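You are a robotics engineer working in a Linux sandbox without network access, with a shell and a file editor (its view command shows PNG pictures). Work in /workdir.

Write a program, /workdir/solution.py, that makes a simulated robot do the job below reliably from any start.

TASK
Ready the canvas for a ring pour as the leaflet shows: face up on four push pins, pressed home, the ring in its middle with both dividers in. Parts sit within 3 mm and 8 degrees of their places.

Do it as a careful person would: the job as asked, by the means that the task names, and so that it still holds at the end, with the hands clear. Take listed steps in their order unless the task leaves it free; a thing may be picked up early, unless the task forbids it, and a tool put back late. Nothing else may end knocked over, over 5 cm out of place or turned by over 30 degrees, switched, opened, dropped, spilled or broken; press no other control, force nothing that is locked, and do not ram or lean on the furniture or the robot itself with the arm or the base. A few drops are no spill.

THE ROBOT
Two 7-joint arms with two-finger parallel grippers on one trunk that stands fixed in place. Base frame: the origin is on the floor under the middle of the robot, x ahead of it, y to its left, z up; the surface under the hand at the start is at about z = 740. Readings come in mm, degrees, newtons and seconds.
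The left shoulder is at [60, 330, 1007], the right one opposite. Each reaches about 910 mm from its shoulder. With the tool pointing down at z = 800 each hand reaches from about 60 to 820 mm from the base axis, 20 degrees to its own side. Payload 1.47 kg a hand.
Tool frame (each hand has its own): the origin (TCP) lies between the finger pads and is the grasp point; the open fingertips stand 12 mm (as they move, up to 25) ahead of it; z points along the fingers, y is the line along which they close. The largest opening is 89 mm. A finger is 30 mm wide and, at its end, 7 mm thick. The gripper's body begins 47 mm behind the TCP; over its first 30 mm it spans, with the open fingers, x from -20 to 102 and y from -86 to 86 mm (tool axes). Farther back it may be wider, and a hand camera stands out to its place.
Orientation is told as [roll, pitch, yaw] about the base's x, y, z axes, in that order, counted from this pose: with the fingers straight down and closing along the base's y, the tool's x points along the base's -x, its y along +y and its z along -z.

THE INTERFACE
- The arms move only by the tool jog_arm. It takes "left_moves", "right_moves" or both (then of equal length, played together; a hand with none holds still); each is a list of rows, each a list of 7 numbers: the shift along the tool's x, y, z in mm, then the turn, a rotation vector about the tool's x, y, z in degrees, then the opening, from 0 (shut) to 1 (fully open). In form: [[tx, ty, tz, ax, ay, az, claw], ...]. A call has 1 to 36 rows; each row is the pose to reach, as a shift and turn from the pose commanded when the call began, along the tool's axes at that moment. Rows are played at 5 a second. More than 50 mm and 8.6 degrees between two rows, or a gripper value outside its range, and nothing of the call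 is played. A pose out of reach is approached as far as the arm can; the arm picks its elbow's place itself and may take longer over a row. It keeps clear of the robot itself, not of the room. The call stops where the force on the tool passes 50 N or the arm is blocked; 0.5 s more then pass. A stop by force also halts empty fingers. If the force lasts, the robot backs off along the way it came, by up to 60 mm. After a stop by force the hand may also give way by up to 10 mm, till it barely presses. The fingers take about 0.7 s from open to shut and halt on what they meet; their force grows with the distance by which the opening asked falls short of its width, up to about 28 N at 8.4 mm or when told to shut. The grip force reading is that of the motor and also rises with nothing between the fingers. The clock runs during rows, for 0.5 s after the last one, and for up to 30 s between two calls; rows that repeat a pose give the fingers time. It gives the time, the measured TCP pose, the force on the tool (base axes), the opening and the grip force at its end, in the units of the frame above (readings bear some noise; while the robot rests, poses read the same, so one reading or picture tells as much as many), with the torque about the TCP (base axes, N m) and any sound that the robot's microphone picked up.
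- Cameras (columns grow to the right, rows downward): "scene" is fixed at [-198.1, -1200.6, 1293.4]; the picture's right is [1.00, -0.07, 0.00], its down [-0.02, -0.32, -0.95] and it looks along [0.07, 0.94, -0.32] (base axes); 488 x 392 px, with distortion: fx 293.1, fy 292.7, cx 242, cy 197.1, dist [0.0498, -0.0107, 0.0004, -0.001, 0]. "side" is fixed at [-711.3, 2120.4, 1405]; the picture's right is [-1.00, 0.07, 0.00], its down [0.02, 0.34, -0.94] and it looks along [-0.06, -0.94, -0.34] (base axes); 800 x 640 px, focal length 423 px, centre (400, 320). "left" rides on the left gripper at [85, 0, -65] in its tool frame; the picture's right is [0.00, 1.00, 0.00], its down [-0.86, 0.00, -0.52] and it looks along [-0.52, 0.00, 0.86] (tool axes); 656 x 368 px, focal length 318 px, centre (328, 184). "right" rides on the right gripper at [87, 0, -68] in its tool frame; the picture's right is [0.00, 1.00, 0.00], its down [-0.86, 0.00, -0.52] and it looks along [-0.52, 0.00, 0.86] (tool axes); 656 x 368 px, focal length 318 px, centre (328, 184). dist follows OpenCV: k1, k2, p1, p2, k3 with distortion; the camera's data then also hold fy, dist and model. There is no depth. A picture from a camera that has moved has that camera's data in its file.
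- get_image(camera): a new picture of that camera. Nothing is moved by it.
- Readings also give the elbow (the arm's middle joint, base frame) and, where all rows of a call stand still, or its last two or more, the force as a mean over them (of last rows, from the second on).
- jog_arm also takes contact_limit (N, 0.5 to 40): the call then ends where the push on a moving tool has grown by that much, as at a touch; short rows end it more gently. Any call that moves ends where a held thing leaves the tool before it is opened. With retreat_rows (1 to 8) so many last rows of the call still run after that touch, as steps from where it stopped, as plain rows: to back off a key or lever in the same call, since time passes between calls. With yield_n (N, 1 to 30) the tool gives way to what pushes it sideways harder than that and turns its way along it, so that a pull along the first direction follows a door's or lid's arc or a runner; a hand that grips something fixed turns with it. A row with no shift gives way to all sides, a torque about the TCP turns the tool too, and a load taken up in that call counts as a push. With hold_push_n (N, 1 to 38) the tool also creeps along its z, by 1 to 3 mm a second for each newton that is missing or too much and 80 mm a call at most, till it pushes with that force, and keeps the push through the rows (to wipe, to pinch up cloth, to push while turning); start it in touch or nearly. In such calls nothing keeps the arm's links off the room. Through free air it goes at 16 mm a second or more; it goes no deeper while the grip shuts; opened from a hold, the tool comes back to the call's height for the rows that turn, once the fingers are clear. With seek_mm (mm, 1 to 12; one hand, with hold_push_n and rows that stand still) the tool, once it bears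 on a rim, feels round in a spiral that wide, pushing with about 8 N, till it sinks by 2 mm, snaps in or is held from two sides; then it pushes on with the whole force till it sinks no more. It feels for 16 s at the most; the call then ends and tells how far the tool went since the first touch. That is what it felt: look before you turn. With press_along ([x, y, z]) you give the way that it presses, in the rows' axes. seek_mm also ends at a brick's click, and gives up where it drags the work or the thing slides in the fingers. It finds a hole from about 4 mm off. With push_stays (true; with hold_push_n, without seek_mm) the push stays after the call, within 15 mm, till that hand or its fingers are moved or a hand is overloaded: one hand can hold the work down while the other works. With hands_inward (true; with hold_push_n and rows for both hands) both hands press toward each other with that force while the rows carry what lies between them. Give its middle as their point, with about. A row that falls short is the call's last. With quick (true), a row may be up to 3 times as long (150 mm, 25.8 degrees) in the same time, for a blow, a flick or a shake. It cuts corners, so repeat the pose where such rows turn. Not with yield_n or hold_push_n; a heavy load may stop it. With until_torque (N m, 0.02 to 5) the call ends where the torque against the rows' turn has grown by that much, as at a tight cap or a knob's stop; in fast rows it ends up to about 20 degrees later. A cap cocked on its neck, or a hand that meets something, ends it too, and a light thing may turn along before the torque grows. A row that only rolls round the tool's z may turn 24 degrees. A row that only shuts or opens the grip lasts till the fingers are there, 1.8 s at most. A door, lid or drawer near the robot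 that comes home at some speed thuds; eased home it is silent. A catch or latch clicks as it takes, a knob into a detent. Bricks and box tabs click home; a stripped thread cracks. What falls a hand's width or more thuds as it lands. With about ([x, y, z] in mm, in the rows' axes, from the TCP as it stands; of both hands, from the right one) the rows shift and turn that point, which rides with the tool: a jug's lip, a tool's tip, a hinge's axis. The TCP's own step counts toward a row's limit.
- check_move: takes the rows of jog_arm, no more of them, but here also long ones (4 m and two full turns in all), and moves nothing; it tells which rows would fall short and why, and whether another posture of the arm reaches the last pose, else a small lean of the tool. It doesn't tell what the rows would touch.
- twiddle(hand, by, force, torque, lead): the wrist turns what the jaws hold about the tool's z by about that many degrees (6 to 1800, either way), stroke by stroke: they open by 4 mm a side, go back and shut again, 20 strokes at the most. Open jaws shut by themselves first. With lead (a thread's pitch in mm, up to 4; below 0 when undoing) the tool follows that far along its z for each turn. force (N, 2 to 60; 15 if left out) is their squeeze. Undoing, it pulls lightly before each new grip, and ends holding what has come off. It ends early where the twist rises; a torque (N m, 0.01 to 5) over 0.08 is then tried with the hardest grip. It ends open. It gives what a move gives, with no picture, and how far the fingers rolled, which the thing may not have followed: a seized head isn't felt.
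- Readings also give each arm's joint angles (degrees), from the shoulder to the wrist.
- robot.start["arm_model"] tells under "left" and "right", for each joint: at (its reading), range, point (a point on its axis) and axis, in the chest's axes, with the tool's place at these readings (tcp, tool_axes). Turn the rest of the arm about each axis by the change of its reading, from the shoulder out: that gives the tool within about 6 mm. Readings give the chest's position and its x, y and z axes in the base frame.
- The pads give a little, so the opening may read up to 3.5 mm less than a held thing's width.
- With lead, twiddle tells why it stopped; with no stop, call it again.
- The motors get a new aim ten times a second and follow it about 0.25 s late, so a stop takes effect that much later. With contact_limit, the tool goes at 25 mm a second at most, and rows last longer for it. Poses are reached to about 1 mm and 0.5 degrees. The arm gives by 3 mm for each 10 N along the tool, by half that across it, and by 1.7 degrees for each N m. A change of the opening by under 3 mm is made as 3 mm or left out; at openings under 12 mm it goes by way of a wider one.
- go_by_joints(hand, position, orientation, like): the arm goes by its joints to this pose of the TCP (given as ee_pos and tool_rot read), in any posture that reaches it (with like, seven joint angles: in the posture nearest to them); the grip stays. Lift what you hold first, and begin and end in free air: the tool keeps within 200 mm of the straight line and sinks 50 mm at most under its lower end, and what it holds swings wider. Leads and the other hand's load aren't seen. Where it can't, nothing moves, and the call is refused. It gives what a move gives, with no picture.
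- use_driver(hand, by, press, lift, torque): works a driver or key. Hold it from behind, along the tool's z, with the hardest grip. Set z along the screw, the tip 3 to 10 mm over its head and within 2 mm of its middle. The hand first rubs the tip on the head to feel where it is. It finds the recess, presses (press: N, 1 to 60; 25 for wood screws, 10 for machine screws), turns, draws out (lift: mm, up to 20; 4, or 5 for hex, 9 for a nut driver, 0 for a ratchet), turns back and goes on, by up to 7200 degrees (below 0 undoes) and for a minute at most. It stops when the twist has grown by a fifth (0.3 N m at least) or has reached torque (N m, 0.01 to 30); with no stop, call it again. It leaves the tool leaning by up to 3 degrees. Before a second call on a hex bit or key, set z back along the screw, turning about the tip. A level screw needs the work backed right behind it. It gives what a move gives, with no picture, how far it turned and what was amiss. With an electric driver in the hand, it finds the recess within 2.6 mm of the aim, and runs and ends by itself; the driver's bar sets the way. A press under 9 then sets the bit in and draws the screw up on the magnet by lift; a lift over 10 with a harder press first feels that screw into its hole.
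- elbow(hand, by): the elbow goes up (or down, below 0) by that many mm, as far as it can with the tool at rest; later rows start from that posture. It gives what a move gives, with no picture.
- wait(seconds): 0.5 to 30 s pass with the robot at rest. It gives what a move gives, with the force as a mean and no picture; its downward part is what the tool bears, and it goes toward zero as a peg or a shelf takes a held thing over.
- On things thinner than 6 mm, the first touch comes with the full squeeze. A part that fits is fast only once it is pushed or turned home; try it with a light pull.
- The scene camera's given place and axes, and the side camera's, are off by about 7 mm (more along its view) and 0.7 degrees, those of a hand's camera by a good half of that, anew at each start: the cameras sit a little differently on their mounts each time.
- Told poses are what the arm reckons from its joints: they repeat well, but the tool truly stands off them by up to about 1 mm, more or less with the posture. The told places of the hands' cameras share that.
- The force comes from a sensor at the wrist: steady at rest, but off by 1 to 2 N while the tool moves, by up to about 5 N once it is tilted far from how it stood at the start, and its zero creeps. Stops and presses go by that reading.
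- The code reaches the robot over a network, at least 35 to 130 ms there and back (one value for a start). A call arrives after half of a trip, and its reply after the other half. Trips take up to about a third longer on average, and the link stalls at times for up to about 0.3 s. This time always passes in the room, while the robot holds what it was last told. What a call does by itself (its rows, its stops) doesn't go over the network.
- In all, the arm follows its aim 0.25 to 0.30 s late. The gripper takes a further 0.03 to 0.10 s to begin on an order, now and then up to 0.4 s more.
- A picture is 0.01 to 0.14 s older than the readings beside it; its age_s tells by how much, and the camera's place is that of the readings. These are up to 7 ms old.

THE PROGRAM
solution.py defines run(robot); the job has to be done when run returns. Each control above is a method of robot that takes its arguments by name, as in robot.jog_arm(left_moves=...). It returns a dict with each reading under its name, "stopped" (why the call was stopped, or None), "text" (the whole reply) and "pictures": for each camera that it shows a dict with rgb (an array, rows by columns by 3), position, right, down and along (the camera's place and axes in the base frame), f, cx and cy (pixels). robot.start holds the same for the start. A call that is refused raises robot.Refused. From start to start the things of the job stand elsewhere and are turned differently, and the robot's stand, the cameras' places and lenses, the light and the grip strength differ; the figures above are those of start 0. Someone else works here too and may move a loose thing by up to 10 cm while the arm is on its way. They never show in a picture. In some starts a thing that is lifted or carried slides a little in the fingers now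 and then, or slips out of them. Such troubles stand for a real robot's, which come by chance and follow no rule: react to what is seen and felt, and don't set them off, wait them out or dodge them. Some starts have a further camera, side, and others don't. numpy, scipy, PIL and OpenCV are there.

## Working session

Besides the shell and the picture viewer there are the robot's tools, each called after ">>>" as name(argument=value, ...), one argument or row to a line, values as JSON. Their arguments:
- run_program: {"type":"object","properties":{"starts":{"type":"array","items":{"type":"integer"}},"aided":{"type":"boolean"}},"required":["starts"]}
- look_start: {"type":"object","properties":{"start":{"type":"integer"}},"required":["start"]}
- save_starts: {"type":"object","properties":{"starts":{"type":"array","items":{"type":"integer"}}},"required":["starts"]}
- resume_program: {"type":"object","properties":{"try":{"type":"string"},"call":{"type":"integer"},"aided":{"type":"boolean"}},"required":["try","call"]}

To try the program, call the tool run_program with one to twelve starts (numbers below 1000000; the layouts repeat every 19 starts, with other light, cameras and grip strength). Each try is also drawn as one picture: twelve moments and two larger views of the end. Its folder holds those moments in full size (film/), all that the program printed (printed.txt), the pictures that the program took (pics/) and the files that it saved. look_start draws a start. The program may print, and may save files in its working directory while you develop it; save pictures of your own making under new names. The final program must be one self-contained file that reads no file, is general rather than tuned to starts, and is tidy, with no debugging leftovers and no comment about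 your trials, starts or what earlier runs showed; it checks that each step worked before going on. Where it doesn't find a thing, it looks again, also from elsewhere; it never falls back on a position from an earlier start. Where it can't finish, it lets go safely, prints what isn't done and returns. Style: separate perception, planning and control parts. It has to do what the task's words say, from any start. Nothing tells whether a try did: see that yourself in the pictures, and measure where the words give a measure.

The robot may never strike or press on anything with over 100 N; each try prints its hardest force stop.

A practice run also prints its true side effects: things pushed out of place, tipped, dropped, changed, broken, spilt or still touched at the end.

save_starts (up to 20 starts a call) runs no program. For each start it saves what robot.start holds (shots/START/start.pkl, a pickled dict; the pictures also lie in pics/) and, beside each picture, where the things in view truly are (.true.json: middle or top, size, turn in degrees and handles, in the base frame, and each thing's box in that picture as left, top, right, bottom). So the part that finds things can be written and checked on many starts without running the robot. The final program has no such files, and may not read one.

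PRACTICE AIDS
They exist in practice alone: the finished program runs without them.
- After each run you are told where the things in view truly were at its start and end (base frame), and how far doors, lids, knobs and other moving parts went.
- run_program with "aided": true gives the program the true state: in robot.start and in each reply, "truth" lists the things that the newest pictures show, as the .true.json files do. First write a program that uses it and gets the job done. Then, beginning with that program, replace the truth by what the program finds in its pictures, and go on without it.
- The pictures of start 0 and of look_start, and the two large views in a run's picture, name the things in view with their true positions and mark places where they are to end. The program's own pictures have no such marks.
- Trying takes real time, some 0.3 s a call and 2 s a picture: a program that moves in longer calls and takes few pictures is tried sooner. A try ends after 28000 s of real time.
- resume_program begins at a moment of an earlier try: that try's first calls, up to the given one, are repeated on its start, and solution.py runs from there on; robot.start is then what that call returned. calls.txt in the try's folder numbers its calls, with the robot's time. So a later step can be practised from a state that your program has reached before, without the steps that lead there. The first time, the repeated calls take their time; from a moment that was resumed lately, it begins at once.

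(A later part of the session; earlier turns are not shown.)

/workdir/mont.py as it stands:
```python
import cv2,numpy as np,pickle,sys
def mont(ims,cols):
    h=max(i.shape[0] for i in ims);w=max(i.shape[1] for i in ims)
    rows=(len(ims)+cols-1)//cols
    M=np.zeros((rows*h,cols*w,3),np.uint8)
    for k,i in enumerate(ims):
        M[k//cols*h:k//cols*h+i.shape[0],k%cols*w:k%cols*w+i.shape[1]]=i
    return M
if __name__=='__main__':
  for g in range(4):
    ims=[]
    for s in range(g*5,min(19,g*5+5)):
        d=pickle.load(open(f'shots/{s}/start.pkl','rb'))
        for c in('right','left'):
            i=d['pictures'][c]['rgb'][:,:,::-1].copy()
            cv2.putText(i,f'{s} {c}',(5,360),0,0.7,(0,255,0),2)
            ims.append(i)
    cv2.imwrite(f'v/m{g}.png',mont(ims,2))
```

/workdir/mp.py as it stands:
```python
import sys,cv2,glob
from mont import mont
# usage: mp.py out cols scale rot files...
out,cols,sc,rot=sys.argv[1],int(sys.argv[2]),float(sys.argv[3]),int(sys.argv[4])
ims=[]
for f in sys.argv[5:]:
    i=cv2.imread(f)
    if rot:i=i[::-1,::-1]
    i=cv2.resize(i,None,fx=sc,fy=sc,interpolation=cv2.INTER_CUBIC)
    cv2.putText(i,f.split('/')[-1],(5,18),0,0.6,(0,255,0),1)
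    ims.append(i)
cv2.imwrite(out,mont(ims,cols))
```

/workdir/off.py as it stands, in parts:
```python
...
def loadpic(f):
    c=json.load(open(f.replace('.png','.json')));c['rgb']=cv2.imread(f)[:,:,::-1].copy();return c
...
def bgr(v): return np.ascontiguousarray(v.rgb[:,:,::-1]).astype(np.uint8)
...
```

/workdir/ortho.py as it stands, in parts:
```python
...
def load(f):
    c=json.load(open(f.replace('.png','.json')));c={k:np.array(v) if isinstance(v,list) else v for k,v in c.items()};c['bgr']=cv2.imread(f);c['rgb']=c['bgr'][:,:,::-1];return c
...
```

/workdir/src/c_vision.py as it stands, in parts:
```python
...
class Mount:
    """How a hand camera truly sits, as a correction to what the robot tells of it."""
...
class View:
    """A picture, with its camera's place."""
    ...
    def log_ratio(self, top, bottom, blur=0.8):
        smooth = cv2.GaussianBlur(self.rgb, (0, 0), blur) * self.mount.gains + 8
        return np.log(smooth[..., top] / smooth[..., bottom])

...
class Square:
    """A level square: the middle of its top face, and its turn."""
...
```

```bash
cd /workdir && sed -n '/spots/,$p' runs/006_start0/trace.txt | cut -c1-330; ls runs/006_start0/pics
```

```text
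spots [array([ 444.99, -228.42,  755.  ]), array([ 477.97, -238.88,  755.  ]), array([ 468.29, -217.14,  755.  ]), array([388.93, 349.95, 755.  ]), array([327.31, 214.54, 755.  ]), array([491.17, 267.36, 755.  ]), array([488.6 , 212.37, 755.  ])]
  [85.2] l n12  at [283.2, 50.3, 799.5] [-0.2, 0.3, -179.8] F [-0.6, 0.2, -0.1] T [-0.02, -0.09, -0.01] w 88.9 0.1 q [77, -2, -26, 151, -2, 30, 54] 
  [86.7] l n1  at [283.8, 51.2, 779.3] [-0.2, 0.2, 179.9] F [-0.4, 0.1, -0.1] T [0.0, -0.07, -0.01] w 0.0 22.9 q [77, 1, -25, 152, 1, 26, 50] 
  [88.1] l n4  at [283.9, 51.1, 779.4] [-0.2, 0.2, 179.9] F [-0.3, 0.2, -0.1] T [-0.02, -0.05, 0.0] w 0.0 22.6 q [77, 1, -25, 152, 0, 26, 50] 
  [91.1] l n30 {'contact_limit': 4} at [284.1, 50.3, 770.4] [-0.2, 0.2, 179.9] F [-0.3, 0.2, 0.6] T [-0.03, -0.05, 0.0] w 0.0 22.6 q [77, 3, -25, 152, 3, 24, 49] stopped in row 11 (left hand): the force on the tool changed by as much as was asked; the commanded pose now lies on the row's line, as far along as the tool got
  [92.3] l n0 {'rest': 0.5} at [284.1, 50.3, 770.4] [-0.2, 0.2, 179.9] F [-0.5, 0.2, 0.3] T [-0.04, -0.08, -0.01] w 0.0 23.4 q [77, 3, -25, 152, 3, 24, 49] 
REACH 0 0.0 24.408890499741233 [-0.5  0.2  0.3]
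  [93.7] l n1  at [281.8, 51.0, 779.6] [-0.2, 0.2, 179.9] F [0.0, 0.0, 0.0] T [0.02, -0.01, 0.0] w 18.7 0.0 q [77, 1, -25, 152, 0, 26, 51] 
  [95.2] l n4  at [281.8, 51.0, 779.5] [-0.2, 0.2, 179.9] F [0.1, -0.1, 0.0] T [0.02, 0.02, -0.01] w 18.7 0.0 q [77, 1, -25, 152, 0, 26, 51] 
  [98.0] l n30 {'contact_limit': 4} at [282.1, 50.5, 771.4] [-0.2, 0.2, 179.9] F [-0.2, 0.4, 0.8] T [-0.03, -0.02, 0.0] w 18.7 0.1 q [77, 3, -24, 152, 2, 24, 49] stopped in row 11 (left hand): the force on the tool changed by as much as was asked; the commanded pose now lies on the row's line, as far along as the tool got
  [99.1] l n0 {'rest': 0.5} at [282.1, 50.5, 771.4] [-0.2, 0.2, 179.9] F [-0.1, 0.4, 0.5] T [-0.04, -0.02, 0.0] w 18.7 0.1 q [77, 3, -24, 152, 2, 24, 49] 
REACH 19 18.7 25.408890499741233 [-0.1  0.4  0.5]
  [100.0] l n1  at [282.1, 50.5, 780.3] [-0.2, 0.2, 179.9] F [-0.4, 0.2, -0.2] T [-0.02, -0.06, -0.01] w 29.9 0.1 q [76, 1, -25, 152, 0, 26, 51] 
  [101.5] l n4  at [282.0, 50.4, 780.2] [-0.2, 0.2, 179.9] F [-0.4, 0.3, -0.1] T [-0.04, -0.07, 0.0] w 29.9 0.1 q [76, 1, -25, 152, 0, 26, 51] 
  [104.5] l n30 {'contact_limit': 4} at [281.6, 50.4, 771.1] [-0.2, 0.2, 179.9] F [-0.6, 0.0, 0.7] T [0.05, -0.07, 0.01] w 29.9 0.1 q [76, 3, -24, 152, 2, 24, 49] stopped in row 12 (left hand): the force on the tool changed by as much as was asked; the commanded pose now lies on the row's line, as far along as the tool got
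  [105.6] l n0 {'rest': 0.5} at [281.6, 50.3, 771.1] [-0.2, 0.2, 179.8] F [-0.7, -0.2, 0.6] T [0.05, -0.07, 0.0] w 29.9 0.1 q [76, 3, -24, 152, 2, 24, 49] 
REACH 30 29.9 25.10889049974128 [-0.7 -0.2  0.6]
  [106.5] l n1  at [282.7, 50.4, 780.0] [-0.2, 0.2, 179.9] F [-0.3, 0.5, 0.4] T [-0.06, -0.06, -0.01] w 44.6 0.0 q [76, 1, -24, 152, 0, 26, 51] 
  [108.0] l n4  at [282.7, 50.4, 779.7] [-0.2, 0.2, 179.8] F [-0.5, 0.5, 0.0] T [-0.06, -0.08, -0.01] w 44.6 0.1 q [76, 1, -24, 152, 0, 26, 50] 
  [111.1] l n30 {'contact_limit': 4} at [282.7, 50.3, 769.7] [-0.2, 0.2, 179.9] F [-0.1, 0.3, 0.4] T [-0.02, -0.02, 0.0] w 44.6 0.1 q [76, 3, -24, 152, 3, 24, 49] stopped in row 12 (left hand): the force on the tool changed by as much as was asked; the commanded pose now lies on the row's line, as far along as the tool got
  [112.3] l n0 {'rest': 0.5} at [282.7, 50.2, 769.7] [-0.2, 0.2, 179.8] F [-0.4, 0.4, 0.3] T [-0.04, -0.04, -0.01] w 44.6 0.1 q [76, 3, -24, 152, 3, 24, 49] 
REACH 45 44.6 23.7088904997413 [-0.4  0.4  0.3]
  [113.7] l n1  at [282.4, 50.4, 779.5] [-0.2, 0.2, 179.8] F [-0.1, 0.1, -0.4] T [0.0, -0.02, -0.01] w 60.1 0.0 q [76, 1, -24, 152, 0, 26, 50] 
  [115.2] l n4  at [282.3, 50.5, 779.5] [-0.2, 0.2, 179.8] F [0.1, 0.2, -0.2] T [-0.03, 0.01, 0.0] w 60.1 0.0 q [76, 1, -24, 152, 0, 26, 50] 
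  [119.3] l n30 {'contact_limit': 4} at [282.0, 50.3, 767.2] [-0.2, 0.1, 179.8] F [0.0, 0.5, 1.3] T [-0.03, 0.02, 0.0] w 60.1 0.0 q [76, 4, -23, 152, 3, 24, 48] stopped in row 16 (left hand): the force on the tool changed by as much as was asked; the commanded pose now lies on the row's line, as far along as the tool got
  [120.6] l n0 {'rest': 0.5} at [282.0, 50.3, 767.2] [-0.2, 0.1, 179.8] F [-0.1, 0.3, 1.0] T [-0.02, 0.01, -0.01] w 60.1 0.0 q [76, 4, -23, 152, 3, 24, 48] 
REACH 60 60.1 21.2088904997413 [-0.1  0.3  1. ]
  [122.0] l n1  at [282.6, 50.5, 780.2] [-0.2, 0.2, 179.8] F [-0.3, 0.1, -0.2] T [-0.02, -0.05, 0.0] w 69.8 0.2 q [76, 1, -24, 152, 0, 26, 50] 
  [123.5] l n4  at [282.6, 50.5, 780.1] [-0.2, 0.1, 179.8] F [-0.3, 0.3, -0.2] T [-0.04, -0.05, 0.0] w 69.8 0.1 q [76, 1, -24, 152, 0, 26, 50] 
  [127.9] l n30 {'contact_limit': 4} at [282.5, 49.8, 764.8] [-0.1, 0.1, 179.8] F [0.1, 0.9, 0.7] T [-0.1, -0.01, 0.0] w 69.8 0.1 q [75, 4, -23, 152, 4, 23, 48] stopped in row 19 (left hand): the force on the tool changed by as much as was asked; the commanded pose now lies on the row's line, as far along as the tool got
  [129.1] l n0 {'rest': 0.5} at [282.4, 49.8, 764.8] [-0.1, 0.1, 179.8] F [0.1, 0.5, 0.5] T [-0.07, -0.03, 0.01] w 69.8 0.2 q [75, 4, -23, 152, 4, 23, 48] 
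REACH 70 69.8 18.80889049974121 [0.1 0.5 0.5]
  [130.5] l n1  at [282.0, 51.1, 779.7] [-0.1, 0.1, 179.9] F [-0.1, 0.5, 0.1] T [-0.08, -0.03, -0.01] w 88.9 0.2 q [75, 1, -23, 152, 0, 26, 50] 
  [132.0] l n4  at [282.0, 51.1, 779.7] [-0.1, 0.1, 179.8] F [-0.1, 0.4, 0.0] T [-0.07, -0.02, 0.0] w 88.9 0.1 q [75, 1, -23, 152, 0, 26, 50] 
  [137.6] l n30 {'contact_limit': 4} at [282.5, 50.8, 758.5] [-0.1, 0.1, 179.8] F [-0.5, 0.4, 0.5] T [-0.05, -0.06, 0.0] w 88.9 0.3 q [74, 6, -22, 152, 5, 22, 47] stopped in row 25 (left hand): the force on the tool changed by as much as was asked; the commanded pose now lies on the row's line, as far along as the tool got
  [138.8] l n0 {'rest': 0.5} at [282.6, 50.7, 758.5] [-0.1, 0.1, 179.8] F [-0.7, 0.5, 0.6] T [-0.08, -0.07, -0.01] w 88.9 0.2 q [75, 6, -22, 152, 5, 22, 47] 
REACH 89 88.9 12.508890499741256 [-0.7  0.5  0.6]
  [140.5] l n5  at [281.7, 50.5, 899.4] [-0.1, 0.2, 179.9] F [-0.2, -0.2, -0.2] T [0.03, -0.04, 0.0] w 88.9 0.1 q [72, -17, -20, 145, -7, 51, 57] 
  [145.0] l n19  at [326.6, 228.9, 828.0] [0.0, 10.0, 90.1] F [-0.2, 0.2, 0.0] T [-0.04, -0.04, 0.01] w 88.9 0.1 q [66, -40, -61, 164, -39, 42, -47] 
  [146.1] l n2  at [326.7, 228.8, 828.1] [0.0, 10.0, 90.1] F [-0.3, 0.3, 0.3] T [-0.03, -0.06, 0.0] w 88.9 0.2 q [66, -40, -61, 164, -39, 42, -47] 
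  [150.7] l n19  at [312.6, 215.5, 828.8] [0.0, 10.1, 180.0] F [-0.2, 0.1, -0.3] T [-0.02, -0.05, 0.0] w 88.9 0.0 q [44, -32, -24, 172, -32, 32, 49] 
  [151.8] l n2  at [312.6, 215.4, 828.8] [0.0, 10.1, 179.9] F [-0.2, 0.3, -0.2] T [-0.05, -0.06, 0.0] w 88.9 0.1 q [44, -32, -24, 172, -32, 32, 49] 
pin [332.39 206.22 755.32] [ 0.5  -0.86  0.07] 0.8227235519587937 137
  [155.5] l n13  at [336.8, 197.8, 817.1] [-0.1, 0.2, 119.8] F [-0.3, 0.4, -0.2] T [-0.06, -0.06, 0.0] w 29.5 0.0 q [68, -20, -46, 160, -25, 37, -16] 
  [156.4] l n1  at [336.9, 198.5, 797.3] [-0.1, 0.1, 119.9] F [0.0, 0.1, -0.1] T [-0.02, -0.01, 0.01] w 29.5 0.1 q [70, -15, -49, 161, -23, 31, -17] 
  [157.5] l n2  at [336.9, 198.3, 797.6] [-0.1, 0.2, 119.9] F [-0.2, 0.0, -0.2] T [0.0, -0.04, 0.0] w 29.5 0.1 q [69, -16, -49, 161, -23, 31, -17] 
  [158.4] l n1  at [338.1, 197.2, 797.6] [-0.1, 0.2, 119.9] F [-0.2, -0.1, 0.0] T [0.01, -0.05, 0.01] w 29.5 0.0 q [70, -15, -49, 160, -23, 31, -18] 
  [159.5] l n2  at [337.9, 197.3, 797.5] [-0.1, 0.2, 119.9] F [-0.1, 0.0, -0.1] T [-0.01, -0.02, 0.01] w 29.5 0.2 q [70, -15, -49, 160, -23, 31, -18] 
  [160.4] l n1  at [337.5, 198.4, 797.5] [0.3, -0.1, 119.9] F [-0.3, 0.1, -0.2] T [-0.02, -0.07, 0.01] w 29.5 0.1 q [70, -15, -49, 160, -22, 31, -18] 
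  [162.4] l n7 {'contact_limit': 6} at [337.8, 198.5, 783.1] [0.3, -0.1, 119.9] F [-1.1, 0.3, 1.6] T [-0.02, -0.12, 0.0] w 29.5 0.0 q [72, -11, -51, 161, -19, 27, -21] stopped in row 6 (left hand): the force on the tool changed by as much as was asked; the commanded pose now lies on the row's line, as far along as the tool got
  [164.7] l n6  at [337.8, 198.3, 783.3] [0.0, -0.5, 119.9] F [-0.5, 0.2, 0.5] T [-0.05, -0.12, 0.0] w 16.6 27.9 q [72, -11, -51, 161, -19, 27, -20] 
  [166.4] l n5  at [337.0, 197.9, 843.1] [0.0, -0.5, 119.9] F [-0.4, 0.1, 0.1] T [-0.02, -0.06, 0.0] w 16.6 28.0 q [65, -25, -42, 158, -25, 44, -15] 
in hand [ 3.52 -0.67 -3.67] [ 0.99 -0.   -0.1 ] [ 1.    0.   -0.08] 0.6268699836068143 53
  [173.8] l n32  at [422.9, 12.1, 918.8] [0.2, -50.7, -90.1] F [-0.7, 0.6, 0.4] T [0.0, -0.09, 0.1] w 16.6 27.9 q [89, -4, -61, 138, 73, 41, 60] 
  [175.1] l n3  at [423.0, 12.5, 858.2] [0.5, -50.6, -90.3] F [-0.5, 0.1, 0.1] T [0.02, -0.07, 0.07] w 16.6 27.7 q [87, 13, -61, 138, 90, 54, 46] 
  [176.2] l n2  at [422.8, 12.6, 858.5] [0.4, -50.6, -90.3] F [-0.4, -0.1, 0.3] T [0.04, -0.04, 0.05] w 16.6 27.8 q [87, 13, -61, 138, 90, 54, 46] 
  [177.2] l n1  at [422.9, 12.9, 859.6] [0.4, -50.6, -90.3] F [-0.5, 0.1, 0.0] T [-0.01, -0.05, 0.06] w 16.6 28.1 q [87, 13, -62, 138, 90, 54, 46] 
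  [178.3] l n2  at [422.8, 12.8, 859.5] [0.4, -50.6, -90.3] F [-0.5, 0.0, 0.1] T [0.01, -0.06, 0.06] w 16.6 28.1 q [87, 13, -62, 138, 90, 54, 46] 
  [179.2] l n1  at [421.9, 12.7, 859.3] [-0.5, -51.1, -89.6] F [-0.4, 0.2, 0.4] T [0.03, -0.04, 0.05] w 16.6 28.2 q [86, 13, -61, 138, 90, 54, 46] 
  [184.7] r n24  at [422.7, -101.0, 969.9] [0.3, -45.0, 89.6] F [0.5, -0.3, 0.0] T [0.05, 0.06, 0.07] w 29.5 0.0 q [55, -18, -37, 142, 44, 47, 77] 
  [186.1] r n3  at [422.9, -57.7, 895.8] [0.2, -45.0, 89.7] F [0.3, -0.3, -0.2] T [0.07, 0.04, 0.05] w 29.5 0.1 q [62, -3, -39, 141, 66, 42, 61] 
  [187.2] r n2  at [422.6, -57.8, 895.6] [0.2, -45.0, 89.7] F [0.1, -0.1, -0.3] T [0.06, 0.02, 0.02] w 29.5 0.1 q [62, -4, -39, 141, 66, 42, 61] 
  [188.1] r n1  at [421.5, -57.5, 895.5] [0.2, -45.1, 89.7] F [-0.1, -0.5, -0.5] T [0.13, 0.0, 0.01] w 29.5 0.1 q [62, -4, -39, 142, 66, 42, 61] 
  [189.2] r n2  at [421.6, -57.6, 895.4] [0.2, -45.1, 89.7] F [0.2, -0.2, -0.2] T [0.07, 0.03, 0.04] w 29.5 0.2 q [62, -4, -39, 142, 66, 42, 61] 
both [-4.08  0.03  4.86] [-0.01  0.68 -0.73] [-0.01  0.7  -0.71] 0.3528195553439447 61
  [190.5] r n1  at [421.6, -52.2, 886.2] [0.1, -42.8, 90.4] F [-0.1, -0.2, -0.4] T [0.08, -0.02, 0.0] w 29.5 0.1 q [63, -2, -38, 141, 65, 41, 62] 
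  [191.5] r n2  at [421.5, -52.4, 886.3] [0.1, -42.9, 90.4] F [0.0, -0.3, 0.0] T [0.04, 0.0, 0.02] w 29.5 0.1 q [63, -2, -38, 141, 65, 41, 62] 
  [192.4] r n1  at [421.5, -52.4, 886.3] [0.1, -42.9, 90.4] F [0.2, -0.2, -0.2] T [0.06, 0.02, 0.04] w 29.5 0.1 q [63, -2, -38, 141, 65, 41, 62] 
  [193.5] r n2  at [421.5, -52.4, 886.3] [0.1, -42.9, 90.4] F [0.1, -0.3, -0.1] T [0.06, 0.01, 0.03] w 29.5 0.0 q [63, -2, -38, 141, 65, 41, 62] 
  [194.4] r n1  at [421.3, -52.3, 886.3] [0.1, -42.9, 89.9] F [0.3, -0.3, 0.0] T [0.05, 0.03, 0.05] w 29.5 0.0 q [63, -2, -38, 141, 66, 40, 62] 
  [196.5] r n7 {'contact_limit': 5} at [421.8, -40.5, 872.3] [0.2, -42.9, 89.9] F [0.4, -0.3, -0.2] T [0.08, 0.04, 0.05] w 29.5 0.0 q [63, 1, -37, 140, 70, 40, 59] 
  [199.0] r n6  at [422.0, -40.6, 872.5] [0.1, -42.9, 89.9] F [0.5, -0.3, 0.1] T [0.05, 0.03, 0.05] w 15.5 28.5 q [63, 1, -37, 140, 70, 40, 59] 
  [200.2] l n0 {'rest': 0.5} at [421.9, 12.7, 859.2] [-0.4, -51.1, -89.6] F [-0.5, -0.1, 0.0] T [0.04, -0.03, 0.01] w 15.8 28.0 q [86, 13, -61, 138, 90, 54, 46] 
  [201.3] r n0 {'rest': 0.5} at [422.0, -40.7, 872.5] [0.1, -42.9, 89.9] F [0.7, -0.3, 0.2] T [0.04, 0.02, 0.04] w 15.5 27.6 q [63, 1, -37, 140, 70, 40, 59] 
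  [203.2] l n5  at [421.9, 12.7, 859.2] [-0.4, -51.1, -89.6] F [-0.2, -0.1, 0.2] T [0.02, -0.04, 0.03] w 32.0 0.0 q [86, 13, -61, 138, 90, 54, 46] 
  [205.1] l n4  at [422.6, 47.7, 887.6] [-0.4, -51.1, -89.6] F [-0.3, -0.4, 0.6] T [0.09, -0.04, 0.05] w 32.0 0.1 q [87, 0, -66, 141, 77, 48, 51] 
taken [ 0.64  0.17 -0.05] [0.03 0.01 1.  ] [ 0.19  1.03 43.91] 0.2774726658351263 52
  [207.2] l n5  at [422.6, 168.0, 967.4] [-0.4, -51.1, -89.6] F [-0.9, 0.3, 0.4] T [0.0, -0.09, 0.1] w 32.0 0.0 q [60, -27, -56, 144, 37, 51, 73] 
  [209.8] r n9  at [509.9, 72.7, 847.6] [-0.6, -1.5, 89.7] F [0.3, -0.1, -0.2] T [0.02, 0.02, 0.01] w 15.5 28.1 q [73, 39, -40, 92, 29, 58, 113] 
  [210.8] r n2  at [510.0, 73.3, 811.8] [-0.6, -1.6, 89.8] F [0.3, -0.4, -0.2] T [0.08, 0.02, 0.01] w 15.5 27.9 q [72, 41, -38, 94, 32, 53, 112] 
  [211.9] r n2  at [509.6, 73.0, 811.6] [-0.6, -1.6, 89.7] F [0.1, -0.3, -0.4] T [0.06, 0.01, 0.01] w 15.5 27.9 q [72, 41, -38, 94, 32, 53, 112] 
  [212.8] r n1  at [508.7, 73.7, 812.4] [-0.9, -1.3, 90.0] F [-0.2, 0.1, -0.2] T [0.01, -0.03, 0.0] w 15.5 27.8 q [73, 41, -38, 94, 31, 53, 112] 
  [214.0] r n2  at [508.8, 73.9, 812.4] [-0.8, -1.4, 89.9] F [0.2, -0.4, -0.1] T [0.06, 0.01, 0.01] w 15.5 28.0 q [72, 41, -38, 94, 31, 53, 112] 
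  [214.9] r n1  at [508.8, 73.9, 812.4] [-0.8, -1.4, 89.9] F [0.1, -0.2, -0.2] T [0.03, 0.01, 0.01] w 15.5 27.7 q [72, 41, -38, 94, 31, 53, 112] 
over hole [ 0.27  1.15 -1.74] [ 0.    0.02 -1.  ] [0.29 1.65 2.54] 0.2685305079112156 23
  [216.3] r n0 {'rest': 0.5} at [508.8, 73.9, 812.4] [-0.8, -1.4, 89.9] F [0.4, -0.1, -0.2] T [0.01, 0.05, 0.01] w 15.5 28.4 q [72, 41, -38, 94, 31, 53, 112] 
  [217.3] r n2  at [509.0, 73.0, 810.1] [-0.8, -1.4, 89.9] F [0.1, -0.1, -0.3] T [0.02, 0.0, 0.01] w 15.5 27.5 q [72, 41, -38, 94, 31, 53, 112] 
  [218.5] r n0 {'rest': 0.5} at [509.1, 73.1, 810.3] [-0.8, -1.4, 89.9] F [-0.1, -0.2, -0.3] T [0.03, -0.03, 0.01] w 15.5 27.7 q [72, 41, -38, 94, 31, 53, 112] 
  depth -2.174422612296439 [-0.1 -0.2 -0.3]
  [219.6] r n2  at [509.1, 73.2, 808.6] [-0.8, -1.4, 89.9] F [0.3, -0.2, 0.2] T [0.05, 0.02, 0.02] w 15.5 28.3 q [72, 42, -38, 94, 32, 53, 112] 
  [220.7] r n0 {'rest': 0.5} at [509.1, 73.2, 808.6] [-0.8, -1.4, 89.9] F [0.1, -0.1, 0.2] T [0.05, 0.01, 0.01] w 15.5 28.2 q [72, 42, -38, 94, 32, 53, 112] 
  depth -0.4744226122965074 [ 0.1 -0.1  0.2]
  [221.8] r n2  at [509.1, 73.3, 807.7] [-0.8, -1.4, 89.9] F [-0.3, -0.9, 2.1] T [0.02, 0.04, 0.01] w 15.5 27.6 q [73, 42, -40, 94, 33, 53, 111] 
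  [223.0] r n0 {'rest': 0.5} at [509.2, 73.3, 807.7] [-0.8, -1.4, 89.9] F [-0.5, -0.9, 2.2] T [0.02, 0.0, 0.01] w 15.5 28.1 q [73, 42, -40, 94, 33, 53, 111] 
  depth 0.42557738770346987 [-0.5 -0.9  2.2]
  [224.1] r n2  at [509.4, 73.3, 806.5] [-0.8, -1.4, 89.9] F [-1.1, -1.5, 4.1] T [0.0, 0.06, 0.01] w 15.5 28.5 q [73, 42, -39, 94, 33, 53, 111] 
  [225.2] r n0 {'rest': 0.5} at [509.4, 73.4, 806.5] [-0.8, -1.4, 89.9] F [-1.0, -1.2, 4.0] T [-0.02, 0.06, 0.01] w 15.5 27.9 q [73, 42, -39, 94, 33, 53, 111] 
  depth 1.6255773877035153 [-1.  -1.2  4. ]
  [226.4] r n2  at [509.4, 73.5, 805.4] [-0.7, -1.4, 89.9] F [-1.9, -1.5, 5.4] T [-0.05, 0.06, 0.02] w 15.5 27.5 q [73, 43, -39, 94, 33, 53, 111] 
  [227.6] r n0 {'rest': 0.5} at [509.5, 73.6, 805.4] [-0.8, -1.4, 89.9] F [-1.5, -1.7, 5.2] T [0.02, 0.08, 0.02] w 15.5 27.6 q [73, 43, -39, 94, 33, 53, 111] 
  depth 2.725577387703538 [-1.5 -1.7  5.2]
  [228.7] r n2  at [509.6, 73.6, 805.0] [-0.9, -1.4, 89.9] F [-1.3, -2.3, 7.5] T [-0.02, 0.1, 0.02] w 15.5 28.6 q [73, 43, -39, 94, 33, 53, 111] 
  [229.8] r n0 {'rest': 0.5} at [509.6, 73.6, 805.0] [-0.9, -1.5, 89.9] F [-1.0, -0.9, 7.5] T [0.04, 0.08, 0.02] w 15.5 27.9 q [73, 43, -39, 94, 33, 53, 111] 
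  depth 3.1246247178722797 [-1.  -0.9  7.5]
  [230.9] r n2  at [509.6, 73.7, 804.4] [-0.9, -1.6, 90.0] F [-1.7, -1.4, 10.2] T [-0.02, 0.13, 0.02] w 15.5 27.5 q [73, 43, -39, 94, 33, 53, 111] 
  [232.1] r n0 {'rest': 0.5} at [509.7, 73.8, 804.4] [-0.9, -1.6, 90.0] F [-1.4, -1.3, 9.5] T [0.03, 0.09, 0.02] w 15.5 27.9 q [73, 43, -39, 94, 33, 53, 111] 
  depth 3.7228851648046657 [-1.4 -1.3  9.5]
  [233.4] r n2  at [509.9, 73.9, 803.9] [-0.9, -1.6, 90.0] F [-2.4, -1.8, 11.9] T [-0.04, 0.17, 0.02] w 15.5 27.9 q [73, 43, -39, 94, 33, 53, 111] 
  [234.5] r n0 {'rest': 0.5} at [510.1, 74.0, 803.9] [-0.9, -1.6, 90.0] F [-2.2, -1.6, 11.8] T [-0.03, 0.13, 0.02] w 15.5 28.0 q [73, 43, -39, 94, 33, 53, 111] 
  depth 4.222885164804666 [-2.2 -1.6 11.8]
  [235.6] r n2  at [510.7, 74.6, 803.4] [-1.0, -1.7, 90.0] F [-2.7, -1.6, 13.1] T [0.0, 0.14, 0.02] w 15.5 27.8 q [73, 43, -39, 94, 33, 53, 111] 
  [236.8] r n0 {'rest': 0.5} at [510.7, 74.6, 803.4] [-1.1, -1.8, 90.0] F [-1.5, -0.9, 12.9] T [0.03, 0.09, 0.01] w 15.5 27.6 q [73, 43, -39, 94, 33, 52, 111] 
  depth 4.719909682622642 [-1.5 -0.9 12.9]
  [237.8] r n2  at [510.8, 74.8, 802.9] [-1.1, -1.8, 90.0] F [-2.3, -1.3, 15.5] T [0.0, 0.13, 0.01] w 15.5 27.0 q [73, 43, -39, 94, 33, 52, 111] 
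  [239.0] r n0 {'rest': 0.5} at [510.9, 74.9, 802.9] [-1.1, -1.8, 90.0] F [-2.2, -1.2, 15.7] T [0.0, 0.11, 0.01] w 15.5 28.2 q [73, 43, -39, 94, 33, 52, 111] 
  depth 5.219909682622642 [-2.2 -1.2 15.7]
   TRUTH pink divider [463.0, -200.0, 776.0] 0.0 0 [746.0, 806.0]
   TRUTH push pin [511.0, 78.0, 774.0] 79.0 1 [757.0, 790.0]
   TRUTH push pin [484.0, 211.0, 755.0] -32.0 94 [743.0, 767.0]
  [242.1] r n5  at [511.0, 74.6, 802.9] [-1.1, -1.8, 90.0] F [0.2, -0.2, -0.4] T [0.03, 0.0, 0.01] w 29.5 0.1 q [73, 43, -39, 94, 33, 52, 111] 
  [243.8] r n5  at [509.1, 72.6, 841.8] [-1.1, -1.3, 90.0] F [0.1, -0.3, -0.5] T [0.04, 0.0, 0.01] w 29.5 0.1 q [74, 39, -41, 93, 30, 56, 113] 
   TRUTH pink divider [463.0, -200.0, 776.0] 0.0 0 [746.0, 806.0]
   TRUTH push pin [511.0, 77.0, 774.0] 79.0 2 [757.0, 790.0]
   TRUTH push pin [494.0, 264.0, 755.0] 45.0 94 [743.0, 767.0]
   TRUTH push pin [484.0, 211.0, 755.0] -32.0 94 [743.0, 767.0]
000_left.json
000_left.png
000_right.json
000_right.png
000_scene.json
000_scene.png
000_side.json
000_side.png
006_left.json
006_left.png
007_right.json
007_right.png
013_right.json
013_right.png
017_right.json
017_right.png
021_right.json
021_right.png
025_right.json
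025_right.png
029_right.json
029_right.png
036_left.json
036_left.png
040_left.json
040_left.png
044_left.json
044_left.png
048_left.json
048_left.png
052_left.json
052_left.png
054_left.json
054_left.png
096_left.json
096_left.png
099_left.json
099_left.png
107_left.json
107_left.png
112_left.json
112_left.png
126_left.json
126_left.png
127_right.json
127_right.png
135_right.json
135_right.png
140_left.json
140_left.png
141_right.json
141_right.png
143_left.json
143_left.png
144_right.json
144_right.png
153_right.json
153_right.png
164_right.json
164_right.png
172_right.json
172_right.png
179_right.json
179_right.png
180_right.json
180_right.png
184_right.json
184_right.png
185_right.json
185_right.png
```

View /workdir/runs/006_start0/film.png

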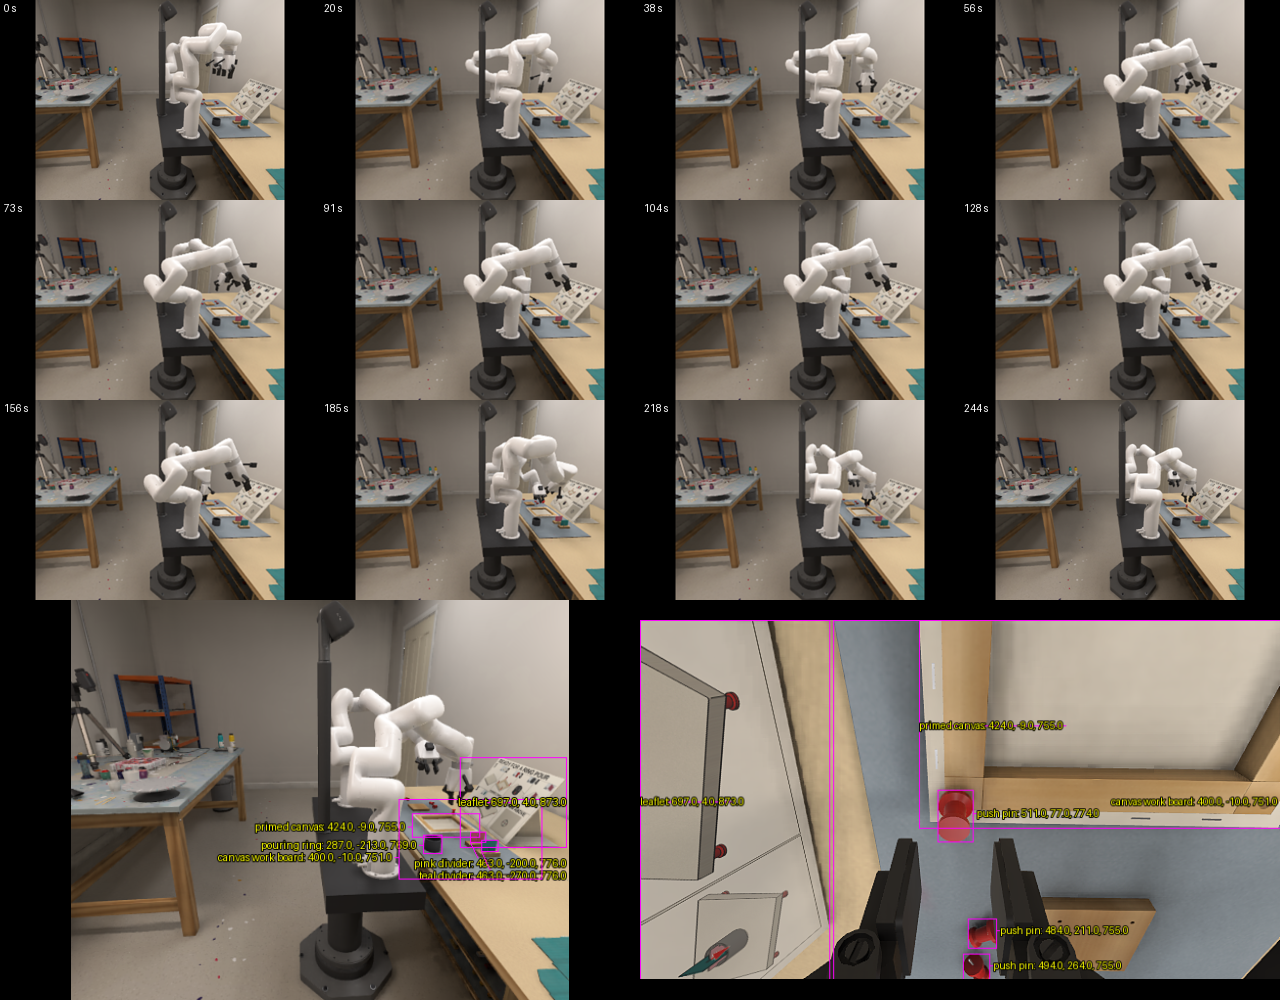

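```bash
cd /workdir && P=runs/006_start0/pics; python mp.py v/a.png 2 1 0 $P/107_left.png $P/112_left.png $P/126_left.png $P/127_right.png $P/140_left.png $P/141_right.png $P/143_left.png $P/144_right.png $P/153_right.png $P/179_right.png
```

```text
(no output)
```

View /workdir/v/a.png

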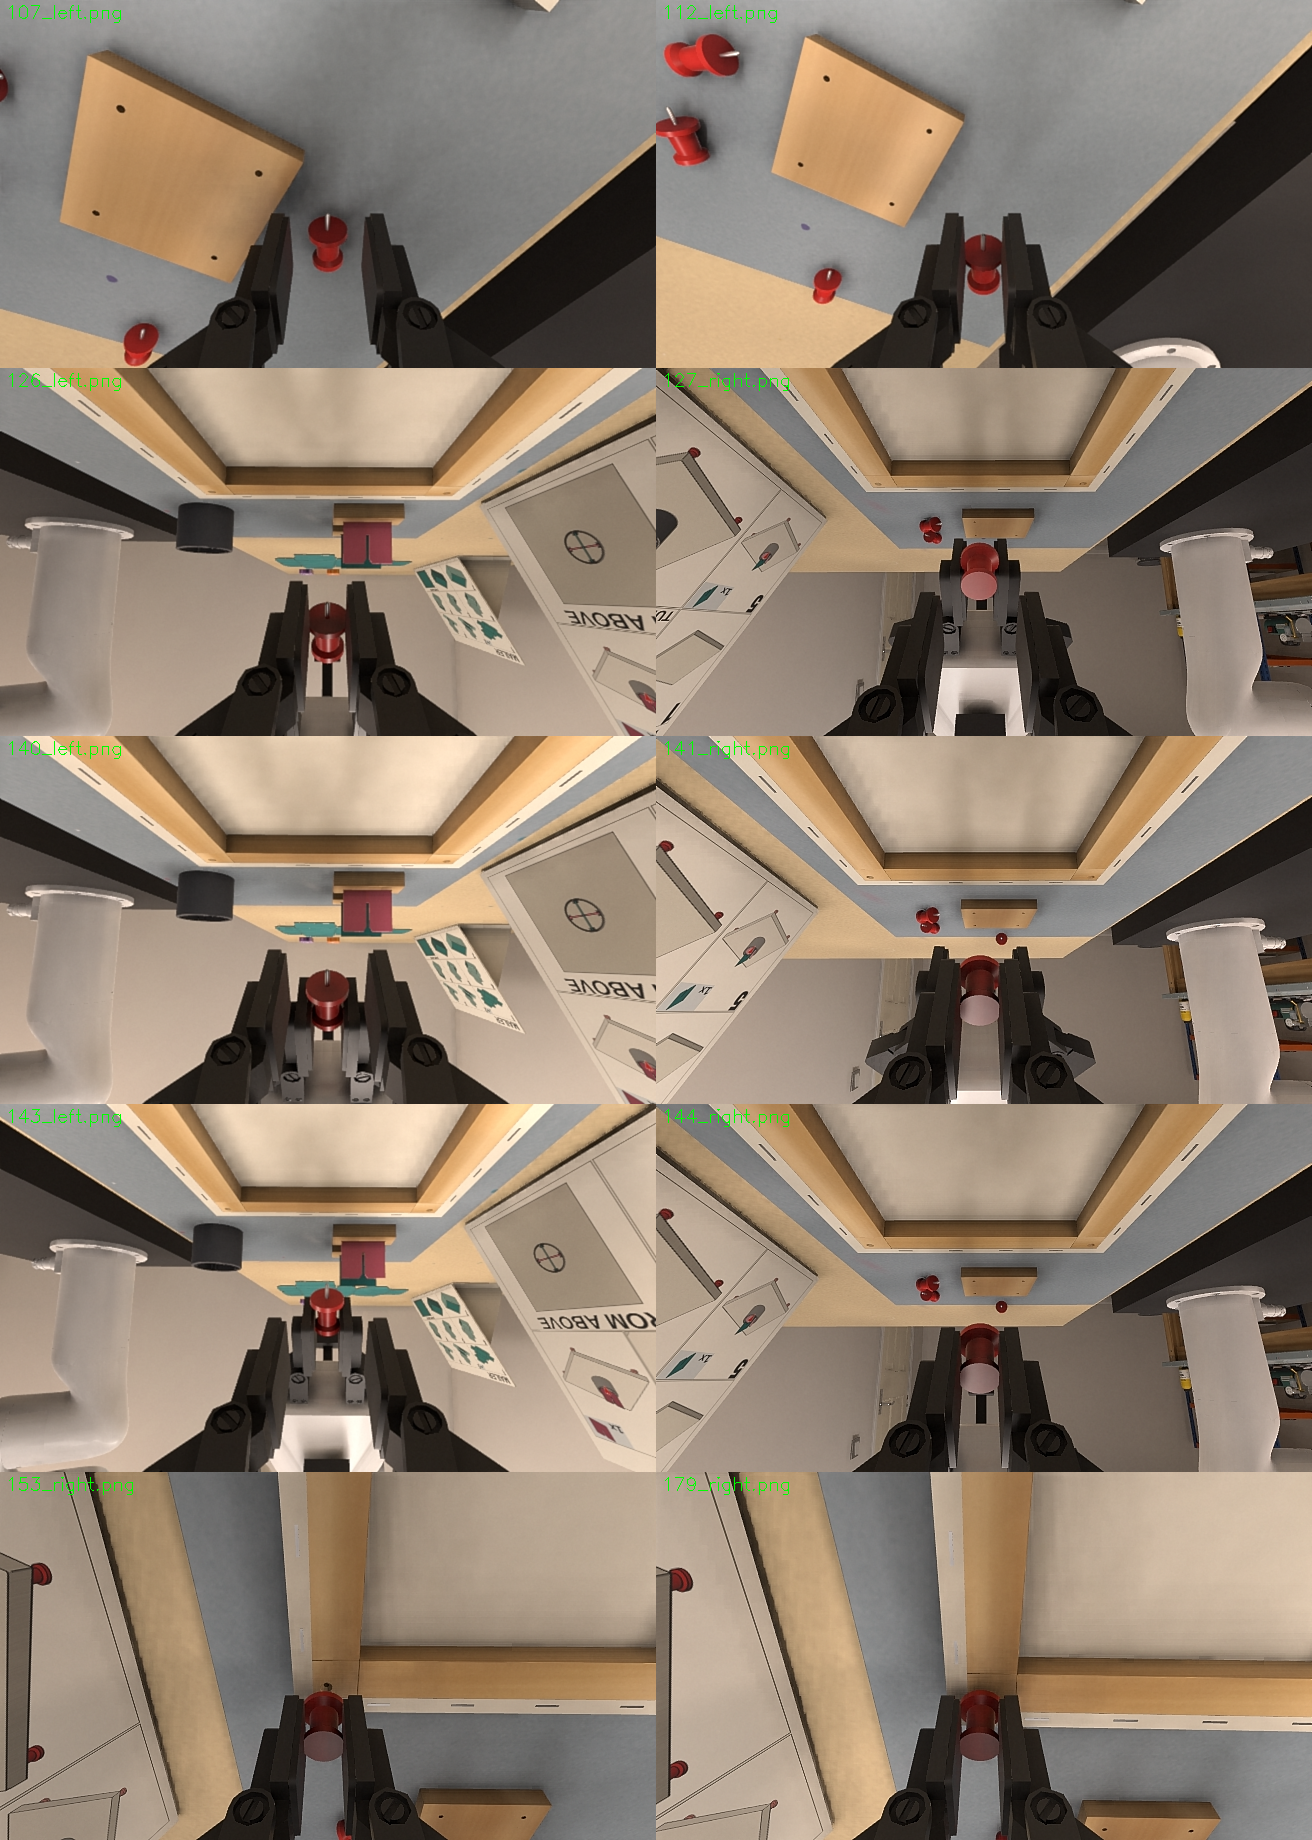

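```bash
cd /workdir && cat >> off.py <<'E'

import pickle
def calviews(d):
    c=pickle.load(open(d+'/cal.pkl','rb'));M={};O={}
    for n,(off,err,g) in zip(('left','right'),c[:2]):
        M[n]=Mount();M[n].error=err;M[n].gains=g;O[n]=off
    V={}
    for f in sorted(glob.glob(d+'/pics/*.png')):
        k,n=f.split('/')[-1][:-4].split('_')
        if n in M and int(k): V[int(k)]=View(loadpic(f),M[n],O[n])
    return V,Square(c[2],c[3])
E
cat > t6.py <<'E'
from off import *
V,C=calviews('runs/006_start0')
ims=[]
for k in (54,112,126,127,143,144,153):
    v=V[k];m=v.log_ratio(0,1,0.6)+0.6*v.log_ratio(2,1,0.6)
    a=np.dstack([np.clip(-m*5,0,1),np.clip((m-.0)/.3,0,1),np.clip((m-.3)/.7,0,1)]).__mul__(255).astype(np.uint8)
    b=(255*(bgr(v)/255.)**.6).astype(np.uint8)
    if k==54: ims+=[b[:,100:556],a[:,100:556]]
    else: ims+=[cv2.resize(x[160:310,240:420],None,fx=2.5,fy=2.45,interpolation=cv2.INTER_CUBIC) for x in (b,a)]
cv2.imwrite('v/a.png',mont(ims,4))
E
python t6.py
```

```text
(no output)
```

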